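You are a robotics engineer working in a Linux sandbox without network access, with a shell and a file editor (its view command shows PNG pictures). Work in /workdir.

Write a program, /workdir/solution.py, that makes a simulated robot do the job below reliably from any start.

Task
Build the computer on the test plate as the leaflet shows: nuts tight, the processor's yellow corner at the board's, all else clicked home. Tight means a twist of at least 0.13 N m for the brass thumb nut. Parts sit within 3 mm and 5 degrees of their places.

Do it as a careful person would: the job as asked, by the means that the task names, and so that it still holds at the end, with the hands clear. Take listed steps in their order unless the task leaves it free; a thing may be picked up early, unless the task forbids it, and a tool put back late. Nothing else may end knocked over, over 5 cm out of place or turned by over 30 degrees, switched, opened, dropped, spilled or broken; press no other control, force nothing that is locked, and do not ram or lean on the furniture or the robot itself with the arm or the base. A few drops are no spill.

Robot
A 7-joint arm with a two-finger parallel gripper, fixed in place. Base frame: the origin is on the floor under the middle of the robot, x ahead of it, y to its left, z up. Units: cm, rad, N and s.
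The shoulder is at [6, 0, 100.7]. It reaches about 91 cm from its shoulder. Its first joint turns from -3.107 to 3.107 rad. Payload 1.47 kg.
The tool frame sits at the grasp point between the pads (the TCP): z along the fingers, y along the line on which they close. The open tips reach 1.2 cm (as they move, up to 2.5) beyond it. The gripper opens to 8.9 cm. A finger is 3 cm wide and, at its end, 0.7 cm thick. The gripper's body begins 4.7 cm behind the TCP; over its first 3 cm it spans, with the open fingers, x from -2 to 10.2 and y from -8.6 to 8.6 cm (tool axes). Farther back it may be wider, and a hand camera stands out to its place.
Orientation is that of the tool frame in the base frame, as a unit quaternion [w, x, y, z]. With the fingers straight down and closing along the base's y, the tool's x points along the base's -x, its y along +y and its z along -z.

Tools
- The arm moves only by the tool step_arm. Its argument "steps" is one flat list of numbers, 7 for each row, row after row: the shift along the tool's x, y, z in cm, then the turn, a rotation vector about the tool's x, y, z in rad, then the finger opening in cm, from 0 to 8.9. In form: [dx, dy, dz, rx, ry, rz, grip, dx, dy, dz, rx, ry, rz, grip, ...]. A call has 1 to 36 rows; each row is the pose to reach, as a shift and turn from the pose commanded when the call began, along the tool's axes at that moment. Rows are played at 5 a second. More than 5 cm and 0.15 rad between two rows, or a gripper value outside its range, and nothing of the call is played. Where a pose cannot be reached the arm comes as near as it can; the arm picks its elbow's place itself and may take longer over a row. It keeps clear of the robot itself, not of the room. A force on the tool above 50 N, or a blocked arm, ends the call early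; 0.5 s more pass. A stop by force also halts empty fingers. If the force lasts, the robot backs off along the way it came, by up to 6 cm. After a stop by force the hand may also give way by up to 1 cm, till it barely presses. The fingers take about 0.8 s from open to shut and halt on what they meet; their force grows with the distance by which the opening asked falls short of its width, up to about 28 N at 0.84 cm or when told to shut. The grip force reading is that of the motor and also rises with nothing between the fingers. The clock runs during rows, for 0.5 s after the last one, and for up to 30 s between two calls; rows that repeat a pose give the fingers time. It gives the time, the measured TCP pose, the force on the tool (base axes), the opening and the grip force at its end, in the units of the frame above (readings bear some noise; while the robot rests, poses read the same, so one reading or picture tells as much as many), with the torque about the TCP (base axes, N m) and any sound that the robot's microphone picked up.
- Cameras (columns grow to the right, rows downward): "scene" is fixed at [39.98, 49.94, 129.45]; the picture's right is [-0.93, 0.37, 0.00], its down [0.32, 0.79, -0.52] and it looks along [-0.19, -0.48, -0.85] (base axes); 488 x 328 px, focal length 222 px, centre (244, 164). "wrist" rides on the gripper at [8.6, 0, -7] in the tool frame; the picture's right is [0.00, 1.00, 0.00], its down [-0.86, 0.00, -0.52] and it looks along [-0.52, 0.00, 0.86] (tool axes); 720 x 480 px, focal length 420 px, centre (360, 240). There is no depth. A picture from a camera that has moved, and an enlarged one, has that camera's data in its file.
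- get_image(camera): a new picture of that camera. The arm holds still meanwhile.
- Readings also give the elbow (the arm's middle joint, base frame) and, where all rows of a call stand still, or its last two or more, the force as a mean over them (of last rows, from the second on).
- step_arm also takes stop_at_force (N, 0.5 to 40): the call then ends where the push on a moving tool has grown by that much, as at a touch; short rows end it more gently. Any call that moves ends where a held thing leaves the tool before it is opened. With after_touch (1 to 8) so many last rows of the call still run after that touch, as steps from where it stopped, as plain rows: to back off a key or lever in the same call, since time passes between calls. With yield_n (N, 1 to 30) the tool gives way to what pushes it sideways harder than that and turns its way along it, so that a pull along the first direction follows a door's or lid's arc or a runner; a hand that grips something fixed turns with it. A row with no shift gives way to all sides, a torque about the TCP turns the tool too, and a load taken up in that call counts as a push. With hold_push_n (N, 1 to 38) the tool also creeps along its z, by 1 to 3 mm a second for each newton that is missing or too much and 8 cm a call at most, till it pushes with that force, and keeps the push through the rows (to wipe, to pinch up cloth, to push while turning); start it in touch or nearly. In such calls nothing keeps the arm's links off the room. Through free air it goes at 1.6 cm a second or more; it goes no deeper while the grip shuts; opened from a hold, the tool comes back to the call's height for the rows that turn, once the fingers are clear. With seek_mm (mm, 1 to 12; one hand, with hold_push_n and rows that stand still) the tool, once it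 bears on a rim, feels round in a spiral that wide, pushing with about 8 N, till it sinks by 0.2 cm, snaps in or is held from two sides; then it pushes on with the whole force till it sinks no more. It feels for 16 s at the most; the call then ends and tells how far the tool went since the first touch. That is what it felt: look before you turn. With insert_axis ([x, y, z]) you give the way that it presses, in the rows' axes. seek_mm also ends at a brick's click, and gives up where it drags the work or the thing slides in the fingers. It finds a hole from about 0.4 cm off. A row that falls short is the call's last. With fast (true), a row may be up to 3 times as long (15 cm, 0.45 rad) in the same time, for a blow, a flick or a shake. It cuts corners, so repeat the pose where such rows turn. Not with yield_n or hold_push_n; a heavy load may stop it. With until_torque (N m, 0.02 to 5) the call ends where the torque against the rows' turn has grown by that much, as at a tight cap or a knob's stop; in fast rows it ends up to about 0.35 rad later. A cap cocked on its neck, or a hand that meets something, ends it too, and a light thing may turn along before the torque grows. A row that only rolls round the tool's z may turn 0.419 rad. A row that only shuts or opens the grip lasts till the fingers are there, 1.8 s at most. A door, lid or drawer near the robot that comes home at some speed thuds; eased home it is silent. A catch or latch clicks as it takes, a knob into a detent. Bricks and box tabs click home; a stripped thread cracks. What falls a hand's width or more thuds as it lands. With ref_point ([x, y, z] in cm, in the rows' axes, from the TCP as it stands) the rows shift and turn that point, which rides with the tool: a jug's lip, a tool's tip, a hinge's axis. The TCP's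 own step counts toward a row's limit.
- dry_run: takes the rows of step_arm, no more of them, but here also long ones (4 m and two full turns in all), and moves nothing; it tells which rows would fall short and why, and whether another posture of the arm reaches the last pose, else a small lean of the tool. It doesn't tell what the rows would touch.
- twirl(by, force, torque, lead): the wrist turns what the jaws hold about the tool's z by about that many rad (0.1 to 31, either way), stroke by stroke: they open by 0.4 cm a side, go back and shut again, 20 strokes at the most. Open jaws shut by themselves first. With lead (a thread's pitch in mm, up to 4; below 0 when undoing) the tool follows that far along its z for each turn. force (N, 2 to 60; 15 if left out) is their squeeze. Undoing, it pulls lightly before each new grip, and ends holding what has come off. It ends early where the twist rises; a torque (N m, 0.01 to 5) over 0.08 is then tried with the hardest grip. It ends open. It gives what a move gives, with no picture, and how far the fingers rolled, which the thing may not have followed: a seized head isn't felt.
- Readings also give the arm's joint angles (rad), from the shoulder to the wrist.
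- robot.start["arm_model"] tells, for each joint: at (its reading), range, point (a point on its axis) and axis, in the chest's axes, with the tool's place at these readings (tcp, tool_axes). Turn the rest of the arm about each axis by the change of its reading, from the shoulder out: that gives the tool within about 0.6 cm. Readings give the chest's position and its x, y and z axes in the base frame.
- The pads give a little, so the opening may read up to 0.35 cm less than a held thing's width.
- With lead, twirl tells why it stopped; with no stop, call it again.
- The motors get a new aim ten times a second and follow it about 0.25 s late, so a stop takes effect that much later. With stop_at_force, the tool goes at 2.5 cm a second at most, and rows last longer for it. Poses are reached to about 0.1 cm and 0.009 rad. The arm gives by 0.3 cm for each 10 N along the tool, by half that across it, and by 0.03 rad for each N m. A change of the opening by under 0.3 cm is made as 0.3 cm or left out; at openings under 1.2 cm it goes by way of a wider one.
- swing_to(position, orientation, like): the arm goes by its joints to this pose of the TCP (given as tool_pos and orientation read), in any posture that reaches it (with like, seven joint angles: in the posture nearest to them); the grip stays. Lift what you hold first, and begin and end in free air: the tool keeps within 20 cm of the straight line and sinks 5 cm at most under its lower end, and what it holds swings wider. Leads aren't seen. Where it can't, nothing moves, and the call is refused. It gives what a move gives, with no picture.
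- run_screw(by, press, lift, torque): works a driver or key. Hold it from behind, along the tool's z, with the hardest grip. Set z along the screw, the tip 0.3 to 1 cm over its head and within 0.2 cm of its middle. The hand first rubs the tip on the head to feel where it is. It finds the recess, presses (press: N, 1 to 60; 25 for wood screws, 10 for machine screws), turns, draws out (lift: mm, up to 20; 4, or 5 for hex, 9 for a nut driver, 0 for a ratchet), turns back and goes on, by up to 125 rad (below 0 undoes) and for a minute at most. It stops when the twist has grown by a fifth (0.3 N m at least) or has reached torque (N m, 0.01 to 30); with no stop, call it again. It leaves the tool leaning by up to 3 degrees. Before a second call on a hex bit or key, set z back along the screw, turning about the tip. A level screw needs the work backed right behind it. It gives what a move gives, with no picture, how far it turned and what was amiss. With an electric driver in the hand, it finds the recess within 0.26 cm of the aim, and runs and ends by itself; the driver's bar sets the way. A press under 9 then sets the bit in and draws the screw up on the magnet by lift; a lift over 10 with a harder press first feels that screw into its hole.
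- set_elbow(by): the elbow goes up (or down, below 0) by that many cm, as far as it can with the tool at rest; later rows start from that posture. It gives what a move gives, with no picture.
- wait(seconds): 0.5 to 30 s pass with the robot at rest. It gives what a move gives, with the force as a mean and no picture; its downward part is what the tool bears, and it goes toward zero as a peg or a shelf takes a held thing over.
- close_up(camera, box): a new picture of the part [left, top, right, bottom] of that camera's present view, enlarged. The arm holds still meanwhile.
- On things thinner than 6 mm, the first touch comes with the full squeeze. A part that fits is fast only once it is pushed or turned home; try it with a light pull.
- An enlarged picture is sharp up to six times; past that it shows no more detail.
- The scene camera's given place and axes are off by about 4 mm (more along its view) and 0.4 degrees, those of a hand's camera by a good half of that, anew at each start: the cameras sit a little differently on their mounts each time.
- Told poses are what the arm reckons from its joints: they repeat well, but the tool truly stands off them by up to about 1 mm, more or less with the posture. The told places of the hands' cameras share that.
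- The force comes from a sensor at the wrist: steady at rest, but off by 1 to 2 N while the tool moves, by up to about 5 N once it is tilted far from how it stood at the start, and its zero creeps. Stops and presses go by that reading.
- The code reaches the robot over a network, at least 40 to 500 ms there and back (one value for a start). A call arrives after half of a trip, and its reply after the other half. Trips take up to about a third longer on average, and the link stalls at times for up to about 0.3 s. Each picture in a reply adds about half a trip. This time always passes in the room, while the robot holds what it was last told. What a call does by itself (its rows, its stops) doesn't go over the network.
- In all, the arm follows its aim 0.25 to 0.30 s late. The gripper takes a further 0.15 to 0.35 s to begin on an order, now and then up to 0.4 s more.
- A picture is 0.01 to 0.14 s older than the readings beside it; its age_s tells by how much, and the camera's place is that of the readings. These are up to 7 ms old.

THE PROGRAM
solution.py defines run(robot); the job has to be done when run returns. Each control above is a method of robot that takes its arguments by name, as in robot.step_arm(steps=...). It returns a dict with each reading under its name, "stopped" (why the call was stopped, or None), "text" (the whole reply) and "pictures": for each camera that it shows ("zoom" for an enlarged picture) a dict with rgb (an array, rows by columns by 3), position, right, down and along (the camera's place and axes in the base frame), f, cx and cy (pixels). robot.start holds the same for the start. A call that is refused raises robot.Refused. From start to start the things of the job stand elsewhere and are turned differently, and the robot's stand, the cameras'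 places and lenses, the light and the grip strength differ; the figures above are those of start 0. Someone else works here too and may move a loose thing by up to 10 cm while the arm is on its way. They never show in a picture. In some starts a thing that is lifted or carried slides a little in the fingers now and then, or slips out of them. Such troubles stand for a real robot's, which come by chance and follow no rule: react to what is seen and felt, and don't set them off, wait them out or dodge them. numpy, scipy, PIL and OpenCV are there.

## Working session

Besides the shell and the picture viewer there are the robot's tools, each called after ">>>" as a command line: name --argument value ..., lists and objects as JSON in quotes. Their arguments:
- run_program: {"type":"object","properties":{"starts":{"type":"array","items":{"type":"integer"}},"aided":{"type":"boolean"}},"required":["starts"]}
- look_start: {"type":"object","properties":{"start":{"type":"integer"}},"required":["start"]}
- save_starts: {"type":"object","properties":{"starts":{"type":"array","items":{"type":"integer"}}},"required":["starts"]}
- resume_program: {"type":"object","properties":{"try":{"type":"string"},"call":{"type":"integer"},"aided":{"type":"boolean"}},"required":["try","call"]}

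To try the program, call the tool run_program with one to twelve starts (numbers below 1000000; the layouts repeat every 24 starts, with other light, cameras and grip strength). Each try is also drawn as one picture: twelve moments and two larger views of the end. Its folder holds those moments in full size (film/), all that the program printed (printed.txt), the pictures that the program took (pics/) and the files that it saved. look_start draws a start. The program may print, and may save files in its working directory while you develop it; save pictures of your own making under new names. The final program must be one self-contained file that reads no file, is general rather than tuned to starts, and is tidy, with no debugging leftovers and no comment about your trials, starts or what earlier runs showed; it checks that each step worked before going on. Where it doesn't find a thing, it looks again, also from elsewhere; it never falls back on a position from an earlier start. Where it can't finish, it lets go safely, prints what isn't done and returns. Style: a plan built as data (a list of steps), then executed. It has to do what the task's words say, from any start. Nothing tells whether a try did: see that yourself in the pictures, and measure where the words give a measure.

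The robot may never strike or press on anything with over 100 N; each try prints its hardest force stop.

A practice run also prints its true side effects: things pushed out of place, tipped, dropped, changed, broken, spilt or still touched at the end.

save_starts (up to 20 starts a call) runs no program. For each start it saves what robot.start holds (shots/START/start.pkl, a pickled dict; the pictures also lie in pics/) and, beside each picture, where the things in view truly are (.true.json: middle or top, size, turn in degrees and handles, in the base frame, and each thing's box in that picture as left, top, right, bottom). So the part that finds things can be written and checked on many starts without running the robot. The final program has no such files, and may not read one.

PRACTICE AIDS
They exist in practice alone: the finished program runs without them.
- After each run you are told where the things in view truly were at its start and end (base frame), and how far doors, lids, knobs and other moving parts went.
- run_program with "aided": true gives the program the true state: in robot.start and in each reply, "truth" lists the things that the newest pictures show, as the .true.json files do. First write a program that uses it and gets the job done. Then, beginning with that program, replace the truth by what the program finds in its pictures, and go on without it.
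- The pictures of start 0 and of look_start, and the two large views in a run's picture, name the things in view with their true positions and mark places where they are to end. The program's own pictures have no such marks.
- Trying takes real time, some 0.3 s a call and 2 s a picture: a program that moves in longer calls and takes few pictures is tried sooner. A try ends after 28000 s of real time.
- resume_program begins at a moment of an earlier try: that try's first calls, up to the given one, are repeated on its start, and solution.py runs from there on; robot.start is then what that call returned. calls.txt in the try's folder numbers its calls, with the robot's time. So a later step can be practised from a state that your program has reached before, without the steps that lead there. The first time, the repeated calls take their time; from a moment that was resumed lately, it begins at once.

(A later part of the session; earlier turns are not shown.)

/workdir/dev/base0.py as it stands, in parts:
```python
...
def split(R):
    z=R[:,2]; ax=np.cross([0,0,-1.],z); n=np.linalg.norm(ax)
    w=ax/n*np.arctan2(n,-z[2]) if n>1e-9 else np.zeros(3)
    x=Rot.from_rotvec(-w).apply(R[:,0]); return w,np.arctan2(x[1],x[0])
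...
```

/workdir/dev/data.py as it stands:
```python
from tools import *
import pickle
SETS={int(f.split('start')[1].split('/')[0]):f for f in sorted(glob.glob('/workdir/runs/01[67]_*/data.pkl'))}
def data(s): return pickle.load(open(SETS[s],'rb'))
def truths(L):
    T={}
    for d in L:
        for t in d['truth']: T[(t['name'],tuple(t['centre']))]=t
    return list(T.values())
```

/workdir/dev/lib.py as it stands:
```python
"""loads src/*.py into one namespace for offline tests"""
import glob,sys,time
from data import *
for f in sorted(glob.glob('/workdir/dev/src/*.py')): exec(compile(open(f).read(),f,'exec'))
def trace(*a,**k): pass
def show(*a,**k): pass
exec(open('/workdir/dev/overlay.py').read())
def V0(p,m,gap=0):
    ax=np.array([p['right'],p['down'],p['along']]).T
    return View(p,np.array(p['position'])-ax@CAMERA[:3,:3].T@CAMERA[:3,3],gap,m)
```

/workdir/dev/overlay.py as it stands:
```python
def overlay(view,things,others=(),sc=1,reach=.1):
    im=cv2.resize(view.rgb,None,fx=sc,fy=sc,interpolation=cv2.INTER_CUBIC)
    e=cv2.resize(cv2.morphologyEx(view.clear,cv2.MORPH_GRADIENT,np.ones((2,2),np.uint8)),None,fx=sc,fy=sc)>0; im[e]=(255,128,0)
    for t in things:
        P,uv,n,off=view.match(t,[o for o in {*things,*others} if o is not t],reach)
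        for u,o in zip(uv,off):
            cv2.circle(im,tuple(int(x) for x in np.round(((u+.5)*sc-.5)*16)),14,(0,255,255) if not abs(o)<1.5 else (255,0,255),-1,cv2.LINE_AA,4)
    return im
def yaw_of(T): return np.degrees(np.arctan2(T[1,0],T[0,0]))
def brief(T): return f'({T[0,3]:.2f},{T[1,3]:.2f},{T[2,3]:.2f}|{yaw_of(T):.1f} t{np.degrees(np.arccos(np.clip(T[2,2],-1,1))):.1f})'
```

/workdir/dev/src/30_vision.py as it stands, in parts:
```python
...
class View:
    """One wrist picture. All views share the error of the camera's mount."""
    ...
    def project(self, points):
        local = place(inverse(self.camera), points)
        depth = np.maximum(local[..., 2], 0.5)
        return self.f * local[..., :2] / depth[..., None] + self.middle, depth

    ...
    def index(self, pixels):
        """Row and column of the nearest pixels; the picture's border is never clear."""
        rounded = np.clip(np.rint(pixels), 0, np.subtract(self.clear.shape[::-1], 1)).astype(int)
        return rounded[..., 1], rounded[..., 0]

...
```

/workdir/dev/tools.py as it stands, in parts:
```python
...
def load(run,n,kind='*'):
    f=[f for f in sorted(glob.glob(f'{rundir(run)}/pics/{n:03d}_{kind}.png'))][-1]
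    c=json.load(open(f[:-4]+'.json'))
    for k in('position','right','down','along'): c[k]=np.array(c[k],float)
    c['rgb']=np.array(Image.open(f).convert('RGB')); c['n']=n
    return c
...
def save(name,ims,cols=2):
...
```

>>> run_program --starts '[4,9,11,12,18]' --aided true

```text
start 4: the program ran to its end; ended at 649 s after 417 calls; force stops 0; side effects: none; picture: runs/025_start4/film.png
truly, at the start (base frame, cm): test plate middle [59.4, 38.7, 75.5], turned -177.0 degrees; motherboard middle [44.6, 64.9, 78.1], turned -88.0 degrees; processor middle [56.4, 3.1, 76.0], turned -95.0 degrees; brass thumb nut middle [35.0, 43.8, 75.0], turned -102.0 degrees; brass thumb nut middle [36.0, 34.0, 75.0], turned 119.0 degrees; brass thumb nut middle [43.7, 27.6, 75.0], turned 52.0 degrees; brass thumb nut middle [39.6, 25.3, 75.0], turned -55.0 degrees; coin cell middle [62.4, 2.6, 76.0], turned -95.0 degrees; heat sink middle [42.7, 13.2, 75.5], turned 178.0 degrees; processor fan middle [43.1, 5.4, 74.7], turned 8.0 degrees; red memory module middle [56.7, 14.2, 76.4], turned -95.0 degrees; red memory module middle [60.7, 13.8, 76.4], turned -95.0 degrees; yellow power module middle [42.3, 38.6, 74.6], turned 137.0 degrees; purple licence dongle middle [68.1, 2.2, 76.9], turned -95.0 degrees; blue graphics card middle [68.6, 13.2, 77.7], turned 175.0 degrees; fuse pack middle [48.8, -9.7, 74.9], turned -94.0 degrees
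truly, at the end (base frame, cm): test plate middle [59.4, 38.7, 75.5], turned -177.0 degrees; motherboard middle [59.3, 38.8, 77.6], turned -177.0 degrees; processor middle [56.1, 3.3, 76.0], turned -91.0 degrees; brass thumb nut middle [40.5, 47.5, 75.0], turned -132.0 degrees; brass thumb nut middle [35.5, 18.8, 74.9], turned 31.0 degrees; brass thumb nut middle [42.9, 29.8, 74.9], turned 20.0 degrees; brass thumb nut middle [39.6, 25.3, 75.0], turned -55.0 degrees; heat sink middle [42.6, 12.5, 75.5], turned 180.0 degrees; processor fan middle [43.2, 5.4, 74.7], turned 8.0 degrees; red memory module middle [58.8, 15.0, 75.3], turned -95.0 degrees; red memory module middle [60.6, 13.5, 76.9], turned -95.0 degrees; yellow power module middle [40.6, 40.8, 74.6], turned -170.0 degrees; purple licence dongle middle [68.1, 2.1, 76.9], turned -93.0 degrees; blue graphics card middle [66.8, 15.8, 75.8], turned -108.0 degrees; relay middle [42.1, -9.9, 75.1], turned -87.0 degrees; fuse pack middle [48.8, -9.7, 74.9], turned -94.0 degrees
truly, parts that move: spares box right front ear turns from 90 (shut) to 0 (open) degrees: -0 at the start, -0 to -0 on the way, -0 at the end
end 648.7

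start 9: the program ran to its end; ended at 572 s after 411 calls; force stops 0; side effects: none; picture: runs/025_start9/film.png
truly, at the start (base frame, cm): test plate middle [63.5, 32.6, 75.5], turned -82.0 degrees; motherboard middle [64.8, 61.9, 78.1], turned -88.0 degrees; processor middle [58.0, -3.3, 76.0], turned -89.0 degrees; brass thumb nut middle [48.6, 54.5, 75.0], turned -87.0 degrees; brass thumb nut middle [45.0, 39.2, 75.0], turned 46.0 degrees; brass thumb nut middle [43.4, 35.0, 75.0], turned -167.0 degrees; brass thumb nut middle [45.1, 25.2, 75.0], turned -102.0 degrees; coin cell middle [64.0, -3.2, 76.0], turned -89.0 degrees; heat sink middle [47.5, 11.4, 75.5], turned 82.0 degrees; processor fan middle [45.8, -3.9, 74.7], turned 121.0 degrees; red memory module middle [57.1, 7.7, 76.4], turned -89.0 degrees; red memory module middle [61.1, 7.7, 76.4], turned -89.0 degrees; yellow power module middle [82.9, 5.8, 74.6], turned -18.0 degrees; purple licence dongle middle [69.7, -3.1, 76.9], turned -89.0 degrees; blue graphics card middle [69.1, 7.9, 77.7], turned -179.0 degrees; parts holder middle [63.3, 4.6, 75.3], turned -89.0 degrees
truly, at the end (base frame, cm): test plate middle [63.5, 32.6, 75.5], turned -82.0 degrees; motherboard middle [63.5, 32.6, 77.6], turned -82.0 degrees; processor middle [57.7, -3.5, 76.0], turned -89.0 degrees; brass thumb nut middle [42.3, 23.6, 74.9], turned 51.0 degrees; heat sink middle [47.5, 11.4, 75.5], turned 80.0 degrees; processor fan middle [45.5, -3.9, 74.7], turned 132.0 degrees; red memory module middle [57.0, 7.2, 76.9], turned -89.0 degrees; red memory module middle [61.0, 7.7, 76.4], turned -89.0 degrees; yellow power module middle [79.3, 7.0, 74.6], turned -17.0 degrees; purple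 licence dongle middle [75.0, -0.6, 74.4], turned -19.0 degrees; blue graphics card middle [68.7, 6.2, 76.0], turned -10.0 degrees; relay middle [47.1, -14.9, 75.1], turned -87.0 degrees; fuse pack middle [53.8, -14.7, 74.9], turned -94.0 degrees; parts holder middle [63.2, 4.6, 75.3], turned -89.0 degrees; sensor pack middle [60.5, -14.7, 75.1], turned -88.0 degrees; spares box right front ear middle [47.5, -28.6, 74.1], turned to -0.0 degrees (shut 90.0, open 0.0)
truly, parts that move: spares box right front ear turns from 90 (shut) to 0 (open) degrees: -0 at the start, -0 to -0 on the way, -0 at the end; spares box inner wall turns from 90 (shut) to 0 (open) degrees: 0 at the start, 0 to 0 on the way, 0 at the end; spares box left front ear turns from 90 (shut) to 0 (open) degrees: -0 at the start, -0 to -0 on the way, -0 at the end
end 571.5

start 11: the program ran to its end; ended at 655 s after 413 calls; force stops 0; side effects: none; picture: runs/025_start11/film.png
truly, at the start (base frame, cm): test plate middle [49.9, 36.4, 75.5], turned -85.0 degrees; motherboard middle [44.6, 66.2, 78.1], turned -92.0 degrees; processor middle [46.1, 3.2, 76.0], turned -90.0 degrees; brass thumb nut middle [32.0, 54.7, 75.0], turned 161.0 degrees; brass thumb nut middle [31.6, 42.3, 75.0], turned -164.0 degrees; brass thumb nut middle [35.5, 36.1, 75.0], turned 139.0 degrees; brass thumb nut middle [29.0, 29.2, 75.0], turned 154.0 degrees; coin cell middle [52.1, 3.2, 76.0], turned -90.0 degrees; heat sink middle [31.7, 20.2, 75.5], turned -175.0 degrees; processor fan middle [36.5, 11.7, 74.7], turned 114.0 degrees; red memory module middle [45.4, 14.2, 76.4], turned -90.0 degrees; red memory module middle [49.4, 14.2, 76.4], turned -90.0 degrees; yellow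 power module middle [73.6, 3.2, 74.6], turned 43.0 degrees; purple licence dongle middle [57.8, 3.2, 76.9], turned -90.0 degrees; blue graphics card middle [57.4, 14.2, 77.7], turned 180.0 degrees; parts holder middle [51.6, 11.0, 75.3], turned -90.0 degrees
truly, at the end (base frame, cm): test plate middle [49.9, 36.4, 75.5], turned -85.0 degrees; motherboard middle [50.0, 36.4, 77.6], turned -85.0 degrees; processor middle [46.0, 3.1, 76.0], turned -85.0 degrees; brass thumb nut middle [32.0, 52.9, 74.9], turned 145.0 degrees; brass thumb nut middle [31.5, 42.3, 75.0], turned -175.0 degrees; brass thumb nut middle [35.5, 36.1, 75.0], turned 139.0 degrees; brass thumb nut middle [30.3, 30.1, 74.9], turned 56.0 degrees; heat sink middle [31.5, 20.3, 75.5], turned -175.0 degrees; processor fan middle [30.2, 11.8, 74.7], turned 116.0 degrees; red memory module middle [47.5, 14.2, 75.3], turned -90.0 degrees; red memory module middle [47.2, 14.2, 76.3], turned -90.0 degrees; yellow power module middle [74.6, 4.4, 74.6], turned 61.0 degrees; purple licence dongle middle [57.8, 3.1, 76.9], turned -88.0 degrees; blue graphics card middle [55.9, 11.9, 76.1], turned -9.0 degrees; parts holder middle [51.6, 11.0, 75.3], turned -90.0 degrees; fuse pack middle [38.8, -9.7, 74.9], turned -94.0 degrees
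truly, parts that move: spares box right front ear turns from 90 (shut) to 0 (open) degrees: -0 at the start, -0 to -0 on the way, -0 at the end
end 654.7

start 12: the program ran to its end; ended at 625 s after 402 calls; force stops 0; side effects: none; picture: runs/025_start12/film.png
truly, at the start (base frame, cm): test plate middle [58.8, 25.8, 75.5], turned -88.0 degrees; motherboard middle [54.5, 51.9, 78.1], turned -91.0 degrees; processor middle [57.1, -8.1, 76.0], turned -86.0 degrees; brass thumb nut middle [43.1, 14.8, 75.0], turned 93.0 degrees; coin cell middle [63.1, -7.7, 76.0], turned -86.0 degrees; heat sink middle [45.4, 7.3, 75.5], turned -173.0 degrees; processor fan middle [45.4, -2.7, 74.7], turned 46.0 degrees; red memory module middle [55.6, 2.8, 76.4], turned -86.0 degrees; red memory module middle [59.6, 3.1, 76.4], turned -86.0 degrees; yellow power module middle [36.3, 21.8, 74.6], turned 5.0 degrees; purple licence dongle middle [68.7, -7.3, 76.9], turned -86.0 degrees; blue graphics card middle [67.5, 3.7, 77.7], turned -176.0 degrees; relay middle [42.1, -19.9, 75.1], turned -87.0 degrees; fuse pack middle [48.8, -19.7, 74.9], turned -94.0 degrees; sensor pack middle [55.5, -19.7, 75.1], turned -88.0 degrees; spares box inner wall middle [54.6, -28.3, 74.1], turned to 0.0 degrees (shut 90.0, open 0.0)
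truly, at the end (base frame, cm): test plate middle [58.8, 25.8, 75.5], turned -88.0 degrees; motherboard middle [58.9, 25.8, 77.6], turned -88.0 degrees; processor middle [58.3, -8.0, 76.0], turned -85.0 degrees; brass thumb nut middle [43.1, 14.8, 75.0], turned 93.0 degrees; brass thumb nut middle [45.9, 15.8, 75.0], turned 23.0 degrees; heat sink middle [45.0, 7.2, 75.5], turned -171.0 degrees; processor fan middle [45.4, -2.9, 74.7], turned 43.0 degrees; red memory module middle [55.1, 2.8, 76.9], turned -90.0 degrees; red memory module middle [59.6, 3.1, 76.4], turned -86.0 degrees; yellow power module middle [37.5, 21.4, 74.6], turned -29.0 degrees; blue graphics card middle [65.1, 3.8, 75.7], turned -176.0 degrees; relay middle [42.1, -19.9, 75.1], turned -87.0 degrees; fuse pack middle [48.8, -19.7, 74.9], turned -94.0 degrees; parts holder middle [62.0, 0.0, 75.3], turned -86.0 degrees; sensor pack middle [55.5, -19.7, 75.1], turned -88.0 degrees; bulb pack middle [62.2, -19.7, 75.0], turned -92.0 degrees
truly, parts that move: spares box inner wall turns from 90 (shut) to 0 (open) degrees: 0 at the start, 0 to 0 on the way, 0 at the end; spares box right front ear turns from 90 (shut) to 0 (open) degrees: -0 at the start, -0 to -0 on the way, -0 at the end
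end 625.0

start 18: the program ran to its end; ended at 664 s after 402 calls; force stops 0; side effects: none; picture: runs/025_start18/film.png
truly, at the start (base frame, cm): test plate middle [67.4, 34.3, 75.5], turned -87.0 degrees; motherboard middle [66.7, 61.2, 78.1], turned -103.0 degrees; processor middle [66.6, -4.2, 76.0], turned -84.0 degrees; brass thumb nut middle [51.4, 40.5, 75.0], turned -121.0 degrees; brass thumb nut middle [47.3, 36.6, 75.0], turned -79.0 degrees; brass thumb nut middle [53.1, 31.7, 75.0], turned 175.0 degrees; brass thumb nut middle [49.2, 23.8, 75.0], turned 144.0 degrees; coin cell middle [72.6, -3.6, 76.0], turned -84.0 degrees; heat sink middle [56.1, 13.4, 75.5], turned -97.0 degrees; processor fan middle [48.7, 8.1, 74.7], turned 89.0 degrees; red memory module middle [64.8, 6.7, 76.4], turned -84.0 degrees; red memory module middle [68.8, 7.1, 76.4], turned -84.0 degrees; yellow power module middle [56.7, 4.0, 74.6], turned -107.0 degrees; purple licence dongle middle [78.2, -3.1, 76.9], turned -84.0 degrees; blue graphics card middle [76.7, 7.8, 77.7], turned -174.0 degrees; parts holder middle [71.3, 4.1, 75.3], turned -84.0 degrees
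truly, at the end (base frame, cm): test plate middle [67.4, 34.3, 75.5], turned -87.0 degrees; motherboard middle [67.4, 34.3, 77.6], turned -87.0 degrees; processor middle [68.5, -3.8, 75.7], turned -82.0 degrees; brass thumb nut middle [51.3, 40.4, 75.0], turned -110.0 degrees; brass thumb nut middle [47.3, 36.6, 75.0], turned -93.0 degrees; brass thumb nut middle [53.1, 31.7, 75.0], turned 156.0 degrees; brass thumb nut middle [49.2, 23.8, 75.0], turned 144.0 degrees; heat sink middle [56.1, 13.5, 75.5], turned -97.0 degrees; processor fan middle [48.5, 8.1, 74.7], turned 90.0 degrees; red memory module middle [64.5, 6.8, 77.1], turned -87.0 degrees; red memory module middle [68.8, 7.0, 76.4], turned -84.0 degrees; yellow power module middle [55.9, 1.6, 75.8], turned 70.0 degrees; purple licence dongle middle [78.2, -3.1, 76.9], turned -84.0 degrees; blue graphics card middle [74.4, 7.7, 75.6], turned -174.0 degrees; fuse pack middle [58.8, -14.7, 74.9], turned -94.0 degrees; parts holder middle [71.3, 4.1, 75.3], turned -84.0 degrees
truly, parts that move: spares box right front ear turns from 90 (shut) to 0 (open) degrees: -0 at the start, -0 to -0 on the way, -0 at the end
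end 663.4
```

```bash
cd /workdir/runs; for s in 4 9 11 12 18; do echo "== $s"; grep -E "TROUBLE|END|DROPPED|LOST" 025_start$s/log.txt | sed 's/DROPPED //; s/(.*)  true-est=//' | cut -c1-140; done
cat > /workdir/dev/dropmont.py <<'EOF'
import sys,json,glob
from PIL import Image,ImageDraw
import numpy as np
names=sys.argv[1].split(','); k=int(sys.argv[2]); W=int(sys.argv[3]); S=int(sys.argv[4]) if len(sys.argv)>4 else 256
runs=sorted(glob.glob('/workdir/runs/025_*'))
M=Image.new('RGB',(S*len(runs),S*len(names)))
for i,r in enumerate(runs):
    for rec in json.load(open(r+'/drops.json')):
        if rec['name'] in names:
            im=Image.open(f"{r}/pics/{rec['pics'][k]['n']:03d}_wrist.png").convert('RGB').crop((297-W//2,240-W//2,297+W//2,240+W//2)).resize((S,S),Image.LANCZOS)
            im=Image.fromarray((255*(np.array(im)/255)**.7).astype(np.uint8))
            ImageDraw.Draw(im).text((2,2),r[-7:]+' '+rec['name'],fill=(255,255,0)); M.paste(im,(S*i,S*names.index(rec['name'])))
M.save('/workdir/view/a.png')
EOF
python3 /workdir/dev/dropmont.py "first memory module,second memory module,graphics card,dongle" 0 300
```

```text
== 4
[129 237] coin cell [-0.7  -0.73 -0.18] yaw=-87.0 tilt=52
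[161 281] processor [-0.27  0.14  0.15] yaw=-91.0 tilt=0
[186 317] dongle [ 0.04 -0.04  0.19] yaw=-93.0 tilt=0
[213 354] first memory module [ 2.15  0.87 -0.92] yaw=-95.0 tilt=78
[238 390] second memory module [ 0.02 -0.3   0.68] yaw=-95.0 tilt=5
[265 428] graphics card [-1.77  2.66 -1.7 ] yaw=-108.0 tilt=90
[290 464] first nut [ 3.51 -8.72  0.13] yaw=-55.0 tilt=0
[301 482] TROUBLE second nut the second nut is not between the fingers as it should be
[327 519] third nut [-0.83  2.22  0.02] yaw=20.0 tilt=90
[363 573] power module [-1.68  2.22  0.05] yaw=-170.0 tilt=90
[390 610] heat sink [-0.09 -0.63  0.19] yaw=180.0 tilt=0
[416 649] fan [0.17 0.11 0.11] yaw=8.0 tilt=0
[416 649] END cpu 84.716 pics 81 MB 404
== 9
[130 221] coin cell [ 0.13  0.9  -0.28] yaw=49.0 tilt=129
[162 260] processor [-0.07 -0.2  -0.04] yaw=-89.0 tilt=0
[187 294] dongle [ 5.48  2.53 -2.52] yaw=-19.0 tilt=90
[212 325] first memory module [-0.03 -0.49  0.58] yaw=-89.0 tilt=5
[237 357] second memory module [ 0.03 -0.02 -0.02] yaw=-89.0 tilt=0
[264 389] graphics card [-0.15 -1.67 -1.71] yaw=-9.0 tilt=105
[274 402] TROUBLE first nut the first nut is not between the fingers as it should be
[300 434] second nut [-2.71 -1.63 -0.18] yaw=51.0 tilt=90
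[324 463] third nut [ 0.   -0.06 -0.08] yaw=-163.0 tilt=0
[357 505] power module [-3.56  1.14 -0.04] yaw=-17.0 tilt=90
[382 538] heat sink [ 0.09 -0.05 -0.  ] yaw=80.0 tilt=0
[410 572] fan [-0.23 -0.02 -0.07] yaw=132.0 tilt=0
[410 572] END cpu 92.392 pics 81 MB 404
== 11
[132 240] coin cell [-0.22 -5.61 -1.73] yaw=93.0 tilt=180
[167 291] processor [-0.11 -0.1   0.02] yaw=-85.0 tilt=0
[193 330] dongle [ 0.   -0.11  0.04] yaw=-88.0 tilt=0
[218 367] first memory module [ 2.38 -0.11 -0.36] yaw=-90.0 tilt=125
[243 403] second memory module [-1.92 -0.01 -1.05] yaw=-90.0 tilt=98
[268 440] graphics card [-1.44 -2.33 -1.55] yaw=-9.0 tilt=96
[292 476] first nut [ 0.11 -1.84 -0.1 ] yaw=145.0 tilt=90
[316 510] second nut [ 1.33  0.88 -0.1 ] yaw=56.0 tilt=90
[340 543] third nut [-0.09 -0.03 -0.  ] yaw=-175.0 tilt=0
[376 601] power module [1.02 1.13 0.08] yaw=61.0 tilt=90
[401 639] heat sink [-0.26  0.04  0.05] yaw=-175.0 tilt=0
[411 652] TROUBLE fan the fan is not between the fingers as it should be
[412 655] END cpu 85.926 pics 82 MB 419
== 12
[131 238] coin cell [-0.21  1.03 -0.29] yaw=121.0 tilt=138
[163 283] processor [1.32 0.07 0.05] yaw=-85.0 tilt=0
[188 320] dongle [ 0.03 -0.08  0.07] yaw=-85.0 tilt=0
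[213 356] first memory module [-0.4  -0.01  0.57] yaw=-90.0 tilt=5
[238 391] second memory module [ 0.09 -0.02  0.07] yaw=-86.0 tilt=0
[263 426] graphics card [-2.31  0.09 -1.93] yaw=-176.0 tilt=81
[287 460] first nut [ 0.04 -0.07  0.01] yaw=94.0 tilt=0
[298 475] TROUBLE second nut the second nut is not between the fingers as it should be
[323 510] third nut [ 0.12 -0.08 -0.  ] yaw=-174.0 tilt=0
[358 564] power module [ 1.31 -0.34  0.06] yaw=-29.0 tilt=90
[371 583] TROUBLE heat sink the arm was stopped on its way: stopped in row 3: the held thing left the tool; the commanded pose is now the me
[401 625] fan [ 0.09 -0.25 -0.02] yaw=43.0 tilt=0
[401 625] END cpu 90.560 pics 79 MB 412
== 18
[127 245] coin cell [-2.47 -2.83 -0.96] yaw=20.0 tilt=180
[145 273] TROUBLE processor the processor does not come up
[171 312] dongle [0.03 0.01 0.01] yaw=-84.0 tilt=0
[196 351] first memory module [-0.37  0.16  0.7 ] yaw=-87.0 tilt=3
[221 391] second memory module [-0.04 -0.02 -0.01] yaw=-84.0 tilt=0
[248 432] graphics card [-2.26 -0.08 -2.1 ] yaw=-174.0 tilt=76
[272 469] first nut [-0.05 -0.02 -0.07] yaw=-93.0 tilt=0
[296 504] second nut [-0.01 -0.02 -0.06] yaw=156.0 tilt=0
[320 540] third nut [-0.09 -0.03 -0.06] yaw=-110.0 tilt=0
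[353 593] power module [-0.81 -2.32  1.19] yaw=70.0 tilt=180
[377 629] heat sink [ 0.03  0.07 -0.  ] yaw=-97.0 tilt=0
[401 663] fan [-0.24  0.06 -0.07] yaw=90.0 tilt=0
[401 663] END cpu 84.410 pics 82 MB 411Traceback (most recent call last):
  File "/workdir/dev/dropmont.py", line 10, in <module>
    im=Image.open(f"{r}/pics/{rec['pics'][k]['n']:03d}_wrist.png").convert('RGB').crop((297-W//2,240-W//2,297+W//2,240+W//2)).resize((S,S),Image.LANCZOS)
       ~~~~~~~~~~^^^^^^^^^^^^^^^^^^^^^^^^^^^^^^^^^^^^^^^^^^^^^^^^^
    fp = builtins.open(filename, "rb")
FileNotFoundError: [Errno 2] No such file or directory: '/workdir/runs/025_start11/pics/185_wrist.png'
```

View /workdir/view/a.png

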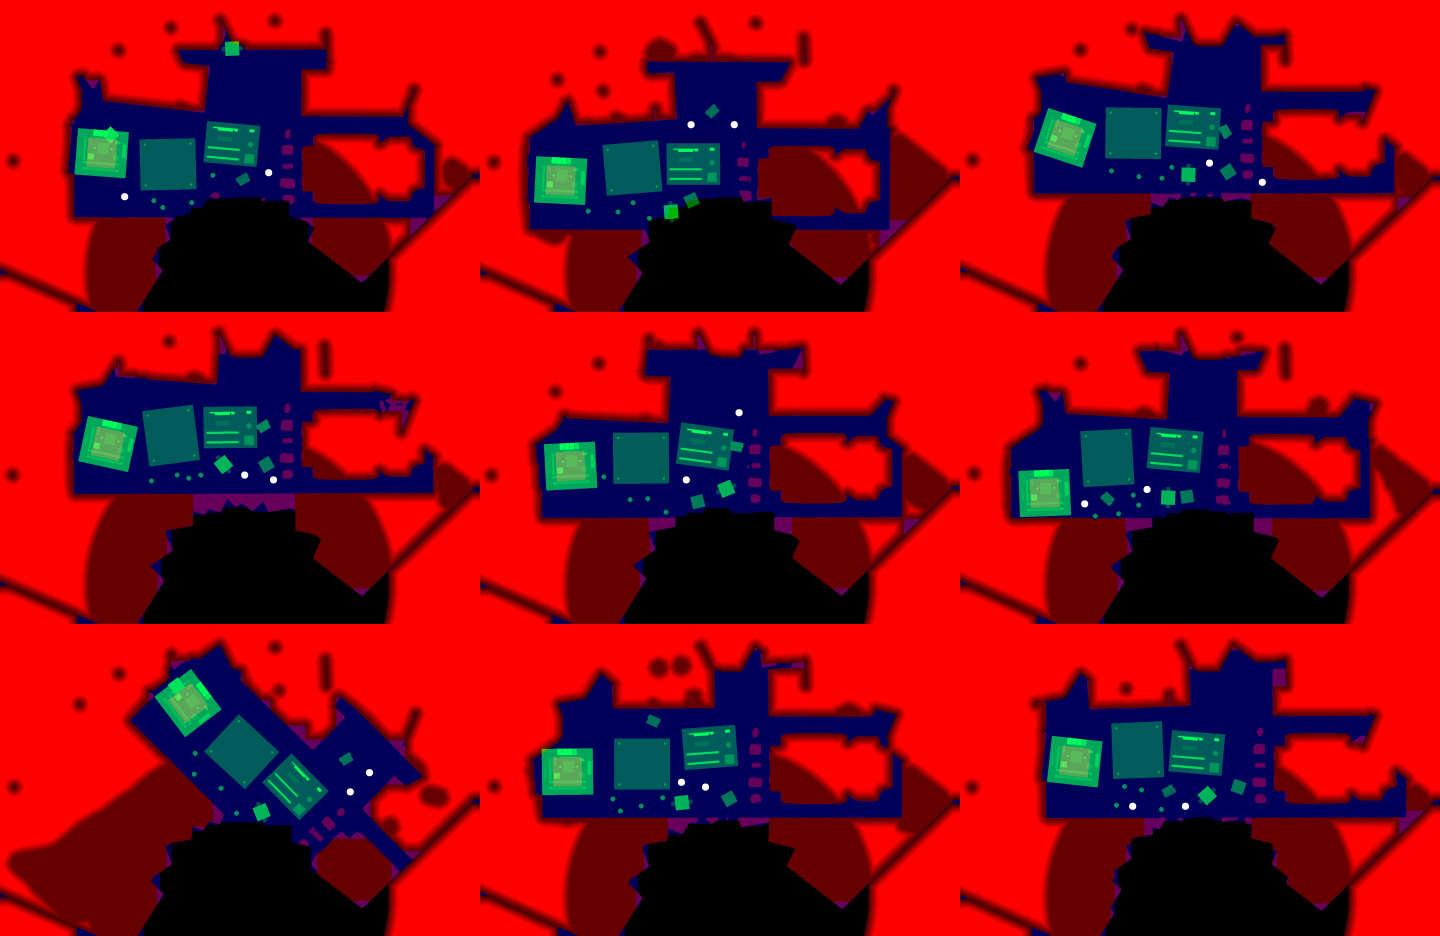

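```bash
cd /workdir/runs; for s in 4 11; do ls 025_start$s/pics | grep wrist.png | sed 's/_wrist.png//' | tr '\n' ' '; echo; grep get_image 025_start$s/calls.txt | awk '{printf "%s ",$1}'; echo; done; python3 -c "
import json
for r in json.load(open('025_start11/drops.json')): print(r['name'],[p['n'] for p in r['pics']])"; grep -E "^(14[0-6]) " 025_start18/mycalls.txt | cut -c1-260; grep -E "^\[(13[0-9]|14[0-6]) " 025_start18/log.txt | cut -c1-200
```

```text
000 005 008 012 015 020 023 027 031 034 049 055 060 065 071 076 080 083 087 099 101 112 118 122 132 144 149 152 156 167 179 184 187 191 194 206 211 215 218 222 235 240 244 247 250 262 267 270 273 278 291 296 299 302 306 317 322 326 329 333 343 346 356 362 365 369 374 377 381 394 399 402 407 410 420 426 431 435 438 450 455 458 
4 7 10 13 16 19 22 25 28 40 45 49 53 58 62 65 68 71 81 83 93 98 102 111 121 126 129 132 142 153 158 161 164 167 178 183 186 189 193 205 210 213 216 219 230 235 238 241 245 257 262 265 268 272 282 287 290 293 297 306 309 319 324 327 331 336 339 343 355 360 363 367 370 380 385 390 394 397 408 413 416 
000 005 008 012 015 020 023 027 030 034 038 053 059 064 069 075 080 084 087 091 102 105 116 122 126 136 148 153 156 160 172 184 189 195 199 202 215 220 223 226 230 242 247 250 253 257 268 274 277 280 283 295 300 304 307 310 321 326 329 332 335 346 351 354 357 361 371 376 379 384 389 392 396 409 414 417 421 424 434 439 444 447 450 
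4 7 10 13 16 19 22 25 28 31 43 48 52 56 61 65 68 71 74 84 86 96 101 105 114 124 129 132 135 146 157 162 167 171 174 185 190 193 196 199 210 215 218 221 224 235 240 243 246 249 260 265 268 271 274 284 289 292 295 298 308 313 316 319 322 332 337 340 344 349 352 356 368 373 376 379 382 392 397 401 404 407 
coin cell [124, 129, 132]
processor [157, 162, 167]
dongle [185, 190, 193]
first memory module [210, 215, 218]
second memory module [235, 240, 243]
graphics card [260, 265, 268]
first nut [284, 289, 292]
second nut [308, 313, 316]
third nut [332, 337, 340]
power module [368, 373, 376]
heat sink [392, 397, 401]
141 266.3 step_arm n=4 {} p=[66.56, -4.12, 79.18] F=[0.5, 0.2, -0.3] T=[-0.05, 0.07, 0.0] g=4.24/0.0 q=[-0.16  0.68  0.08  1.61  0.02  0.87 -1.78] []
142 267.3 step_arm n=1 {} p=[66.58, -4.13, 79.23] F=[0.59, 0.24, -0.24] T=[-0.04, 0.08, -0.01] g=4.24/0.1 q=[-0.16  0.67  0.08  1.61  0.02  0.87 -1.78] []
143 268.9 step_arm n=4 {'stop_at_force': 4} p=[66.57, -4.12, 78.48] F=[0.2, 0.5, -0.3] T=[-0.08, 0.02, -0.01] g=4.24/0.1 q=[-0.16  0.69  0.08  1.61  0.02  0.86 -1.78] []
144 270.8 step_arm n=2 {} p=[66.58, -4.12, 78.53] F=[0.23, 0.42, 0.17] T=[-0.06, 0.02, 0.0] g=3.28/28.0 q=[-0.16  0.68  0.08  1.61  0.02  0.86 -1.78] []
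145 272.7 step_arm n=6 {'stop_at_force': 12} p=[66.55, -4.1, 79.81] F=[0.5, 0.1, -0.4] T=[-0.02, 0.08, 0.0] g=0.0/22.3 q=[-0.16  0.66  0.09  1.61  0.02  0.89 -1.78] ['stopped in row 6: the held thing left the tool; the commanded pose is now the measured one']
146 274.9 step_arm n=7 {'stop_at_force': 8} p=[66.53, -4.1, 82.87] F=[0.3, 0.4, -0.4] T=[-0.06, 0.04, -0.01] g=0.0/21.9 q=[-0.16  0.62  0.09  1.59  0.02  0.95 -1.78] []
[130 249] refit processor 0.937
[130 249]    see refit processor (66.59,-4.23,75.80|-84.4 t0.1)  true-est=[ 0.01  0.03 -0.02] yaw=-84.0 tilt=0
[130 249] plan processor to 0 cost 0.369 1.482 ahead 0.000 direct 1.851
[137 261] feel 0.033
[140 264] refit processor 0.933
[140 264]    see refit processor (66.65,-4.22,75.84|-84.3 t0.1)  true-est=[-0.05  0.02 -0.05] yaw=-84.0 tilt=0
[144 271] grip 3.280 3.260 [ 0.07 -0.03  0.  ] [0.23 0.42 0.17]
[145 273]    ! ['stopped in row 6: the held thing left the tool; the commanded pose is now the measured one']
[145 273] TROUBLE processor the processor does not come up
```

```bash
cd /workdir/dev; cat > drops.py <<'EOF'
import json,glob
def picmap(r):
    ns=[int(l.split()[0]) for l in open(r+'/calls.txt') if 'get_image' in l]
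    return dict(zip(ns,sorted(glob.glob(r+'/pics/*_wrist.png'))[1:]))
EOF
sed -i 's|f"{r}/pics/{rec\[.pics.\]\[k\]\[.n.\]:03d}_wrist.png"|picmap(r)[rec["pics"][k]["n"]]|; s/^import numpy as np/import numpy as np\nfrom drops import picmap/' dropmont.py; python3 dropmont.py "first memory module,second memory module,graphics card,dongle" 0 280 280; cp ../view/a.png ../view/b.png;  python3 dropmont.py "coin cell,processor,first nut,power module" 2 200 280
```

```text
(no output)
```

View /workdir/view/b.png

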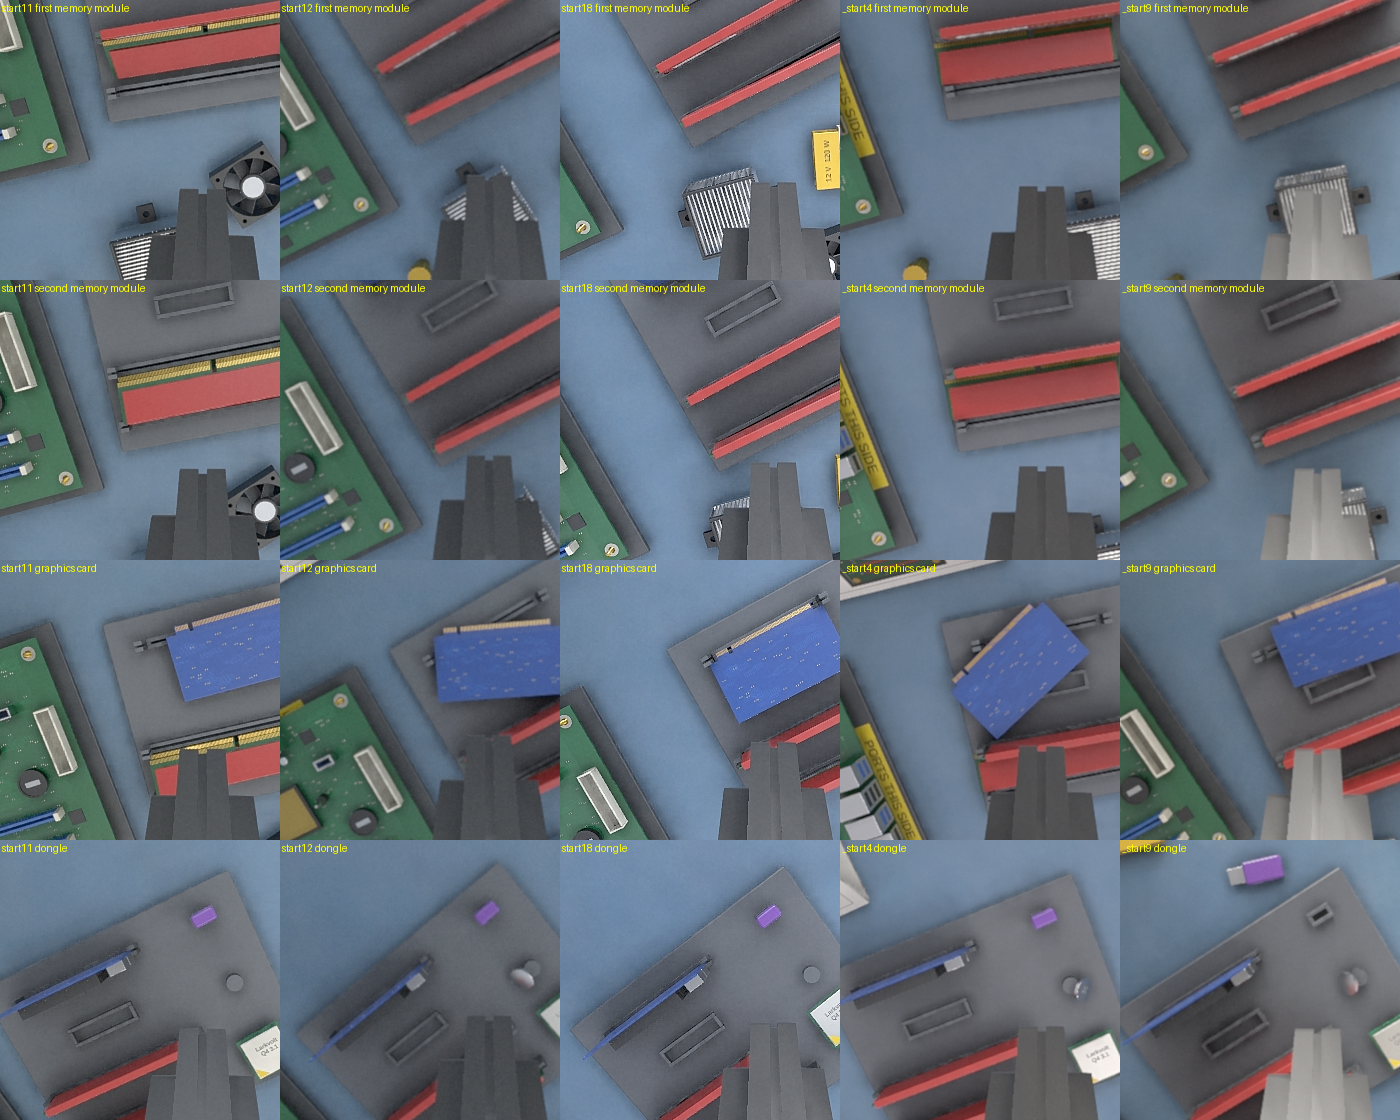

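View /workdir/view/a.png

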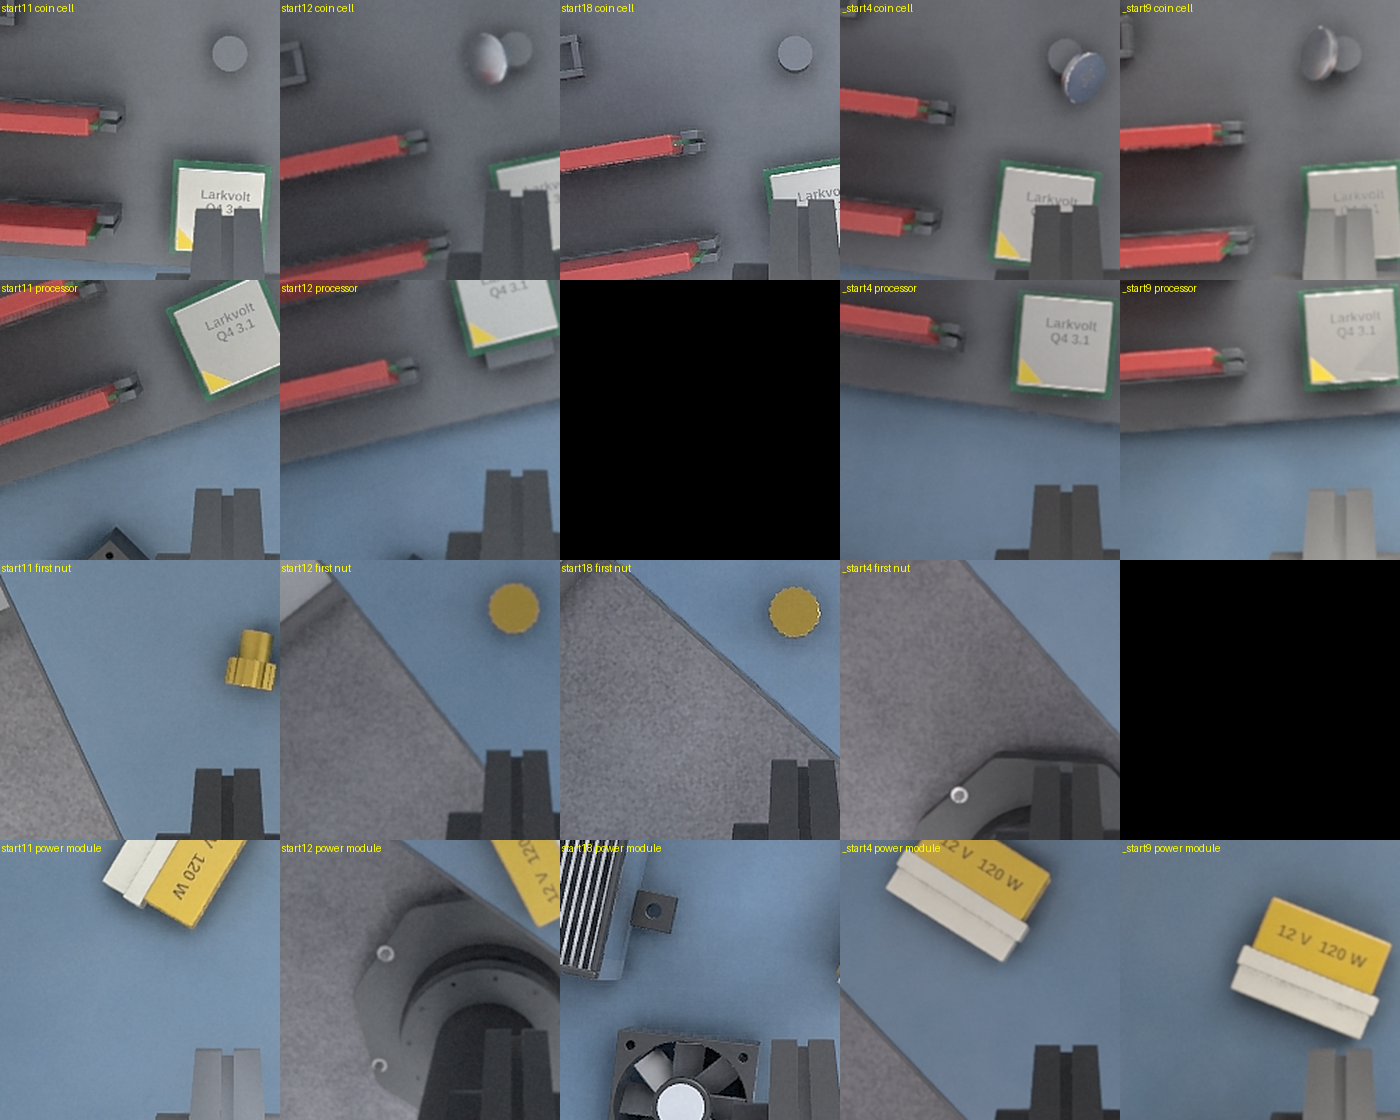

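```bash
cd /workdir/dev; cat > dropcrop.py <<'EOF'
from lib import *
from drops import *
import gzip
from PIL import Image
KEY={'coin cell':'coin cell','processor':'processor','dongle':'purple licence dongle','first memory module':'red memory module','second memory module':'red memory module','graphics card':'blue graphics card','first nut':'brass thumb nut','second nut':'brass thumb nut','third nut':'brass thumb nut','power module':'yellow power module','heat sink':'heat sink','fan':'processor fan'}
def load_pic(f):
    p=json.load(open(f[:-4]+'.json')); p['rgb']=np.array(Image.open(f).convert('RGB')); return p
def state(r,k=0): return pickle.load(gzip.open(sorted(glob.glob(r+'/state*.pkl'))[k]))
def case(s,name,run='025'):
    r=f'/workdir/runs/{run}_start{s}'; S=state(r); pm=picmap(r)
    rec=[x for x in json.load(open(r+'/drops.json')) if x['name']==name][0]
    V=[View(load_pic(pm[p['n']]),p['tcp'],p['gap'],S['mount']) for p in rec['pics']]
    p0=[p for n,sh,p,h in S['things'] if n==name][0]
    T=[t for p in rec['pics'] for t in p['truth'] if t['name']==KEY[name]]
    t=min(T,key=lambda t:np.linalg.norm(np.array(t['centre'])-p0[:3,3]))
    return V,t,S
def crop(v,c,half,S):
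    u,d=v.project(np.array(c,float)); w=half*v.f/d; k=S/(2*w)
    M=np.array([[k,0,S/2-k*u[0]],[0,k,S/2-k*u[1]]]); return cv2.warpAffine(v.rgb,M,(S,S),flags=cv2.INTER_CUBIC)
if __name__=='__main__':
    rows=[]
    for k in (0,1,2):
        rows.append(np.hstack([crop(case(s,'coin cell')[0][k],case(s,'coin cell')[1]['centre'],2.2,200) for s in (4,9,11,12,18)]+[crop(case(s,'processor')[0][k],case(s,'processor')[1]['centre'],3,200) for s in (12,)]))
    rows.append(np.hstack([crop(case(s,n)[0][2],case(s,n)[1]['centre'],h,400) for s,n,h in ((18,'graphics card',7),(11,'second memory module',7.5),(9,'dongle',3))]))
    Image.fromarray((255*(np.vstack(rows)/255)**.75).astype(np.uint8)).save('/workdir/view/a.png')
    print(case(18,'graphics card')[1]); print(case(18,'coin cell')[1])
EOF
python3 dropcrop.py
```

```text
{'name': 'blue graphics card', 'centre': [74.4, 7.7, 75.6], 'size': [1.0, 10.0, 5.8], 'yaw': -174.0, 'tilt': 76, 'foot_top_z': [74.5, 76.8]}
{'name': 'coin cell', 'centre': [70.1, -6.5, 75.0], 'size': [2.0, 2.0, 0.3], 'yaw': 20.0, 'tilt': 180, 'foot_top_z': [74.8, 75.1]}
```

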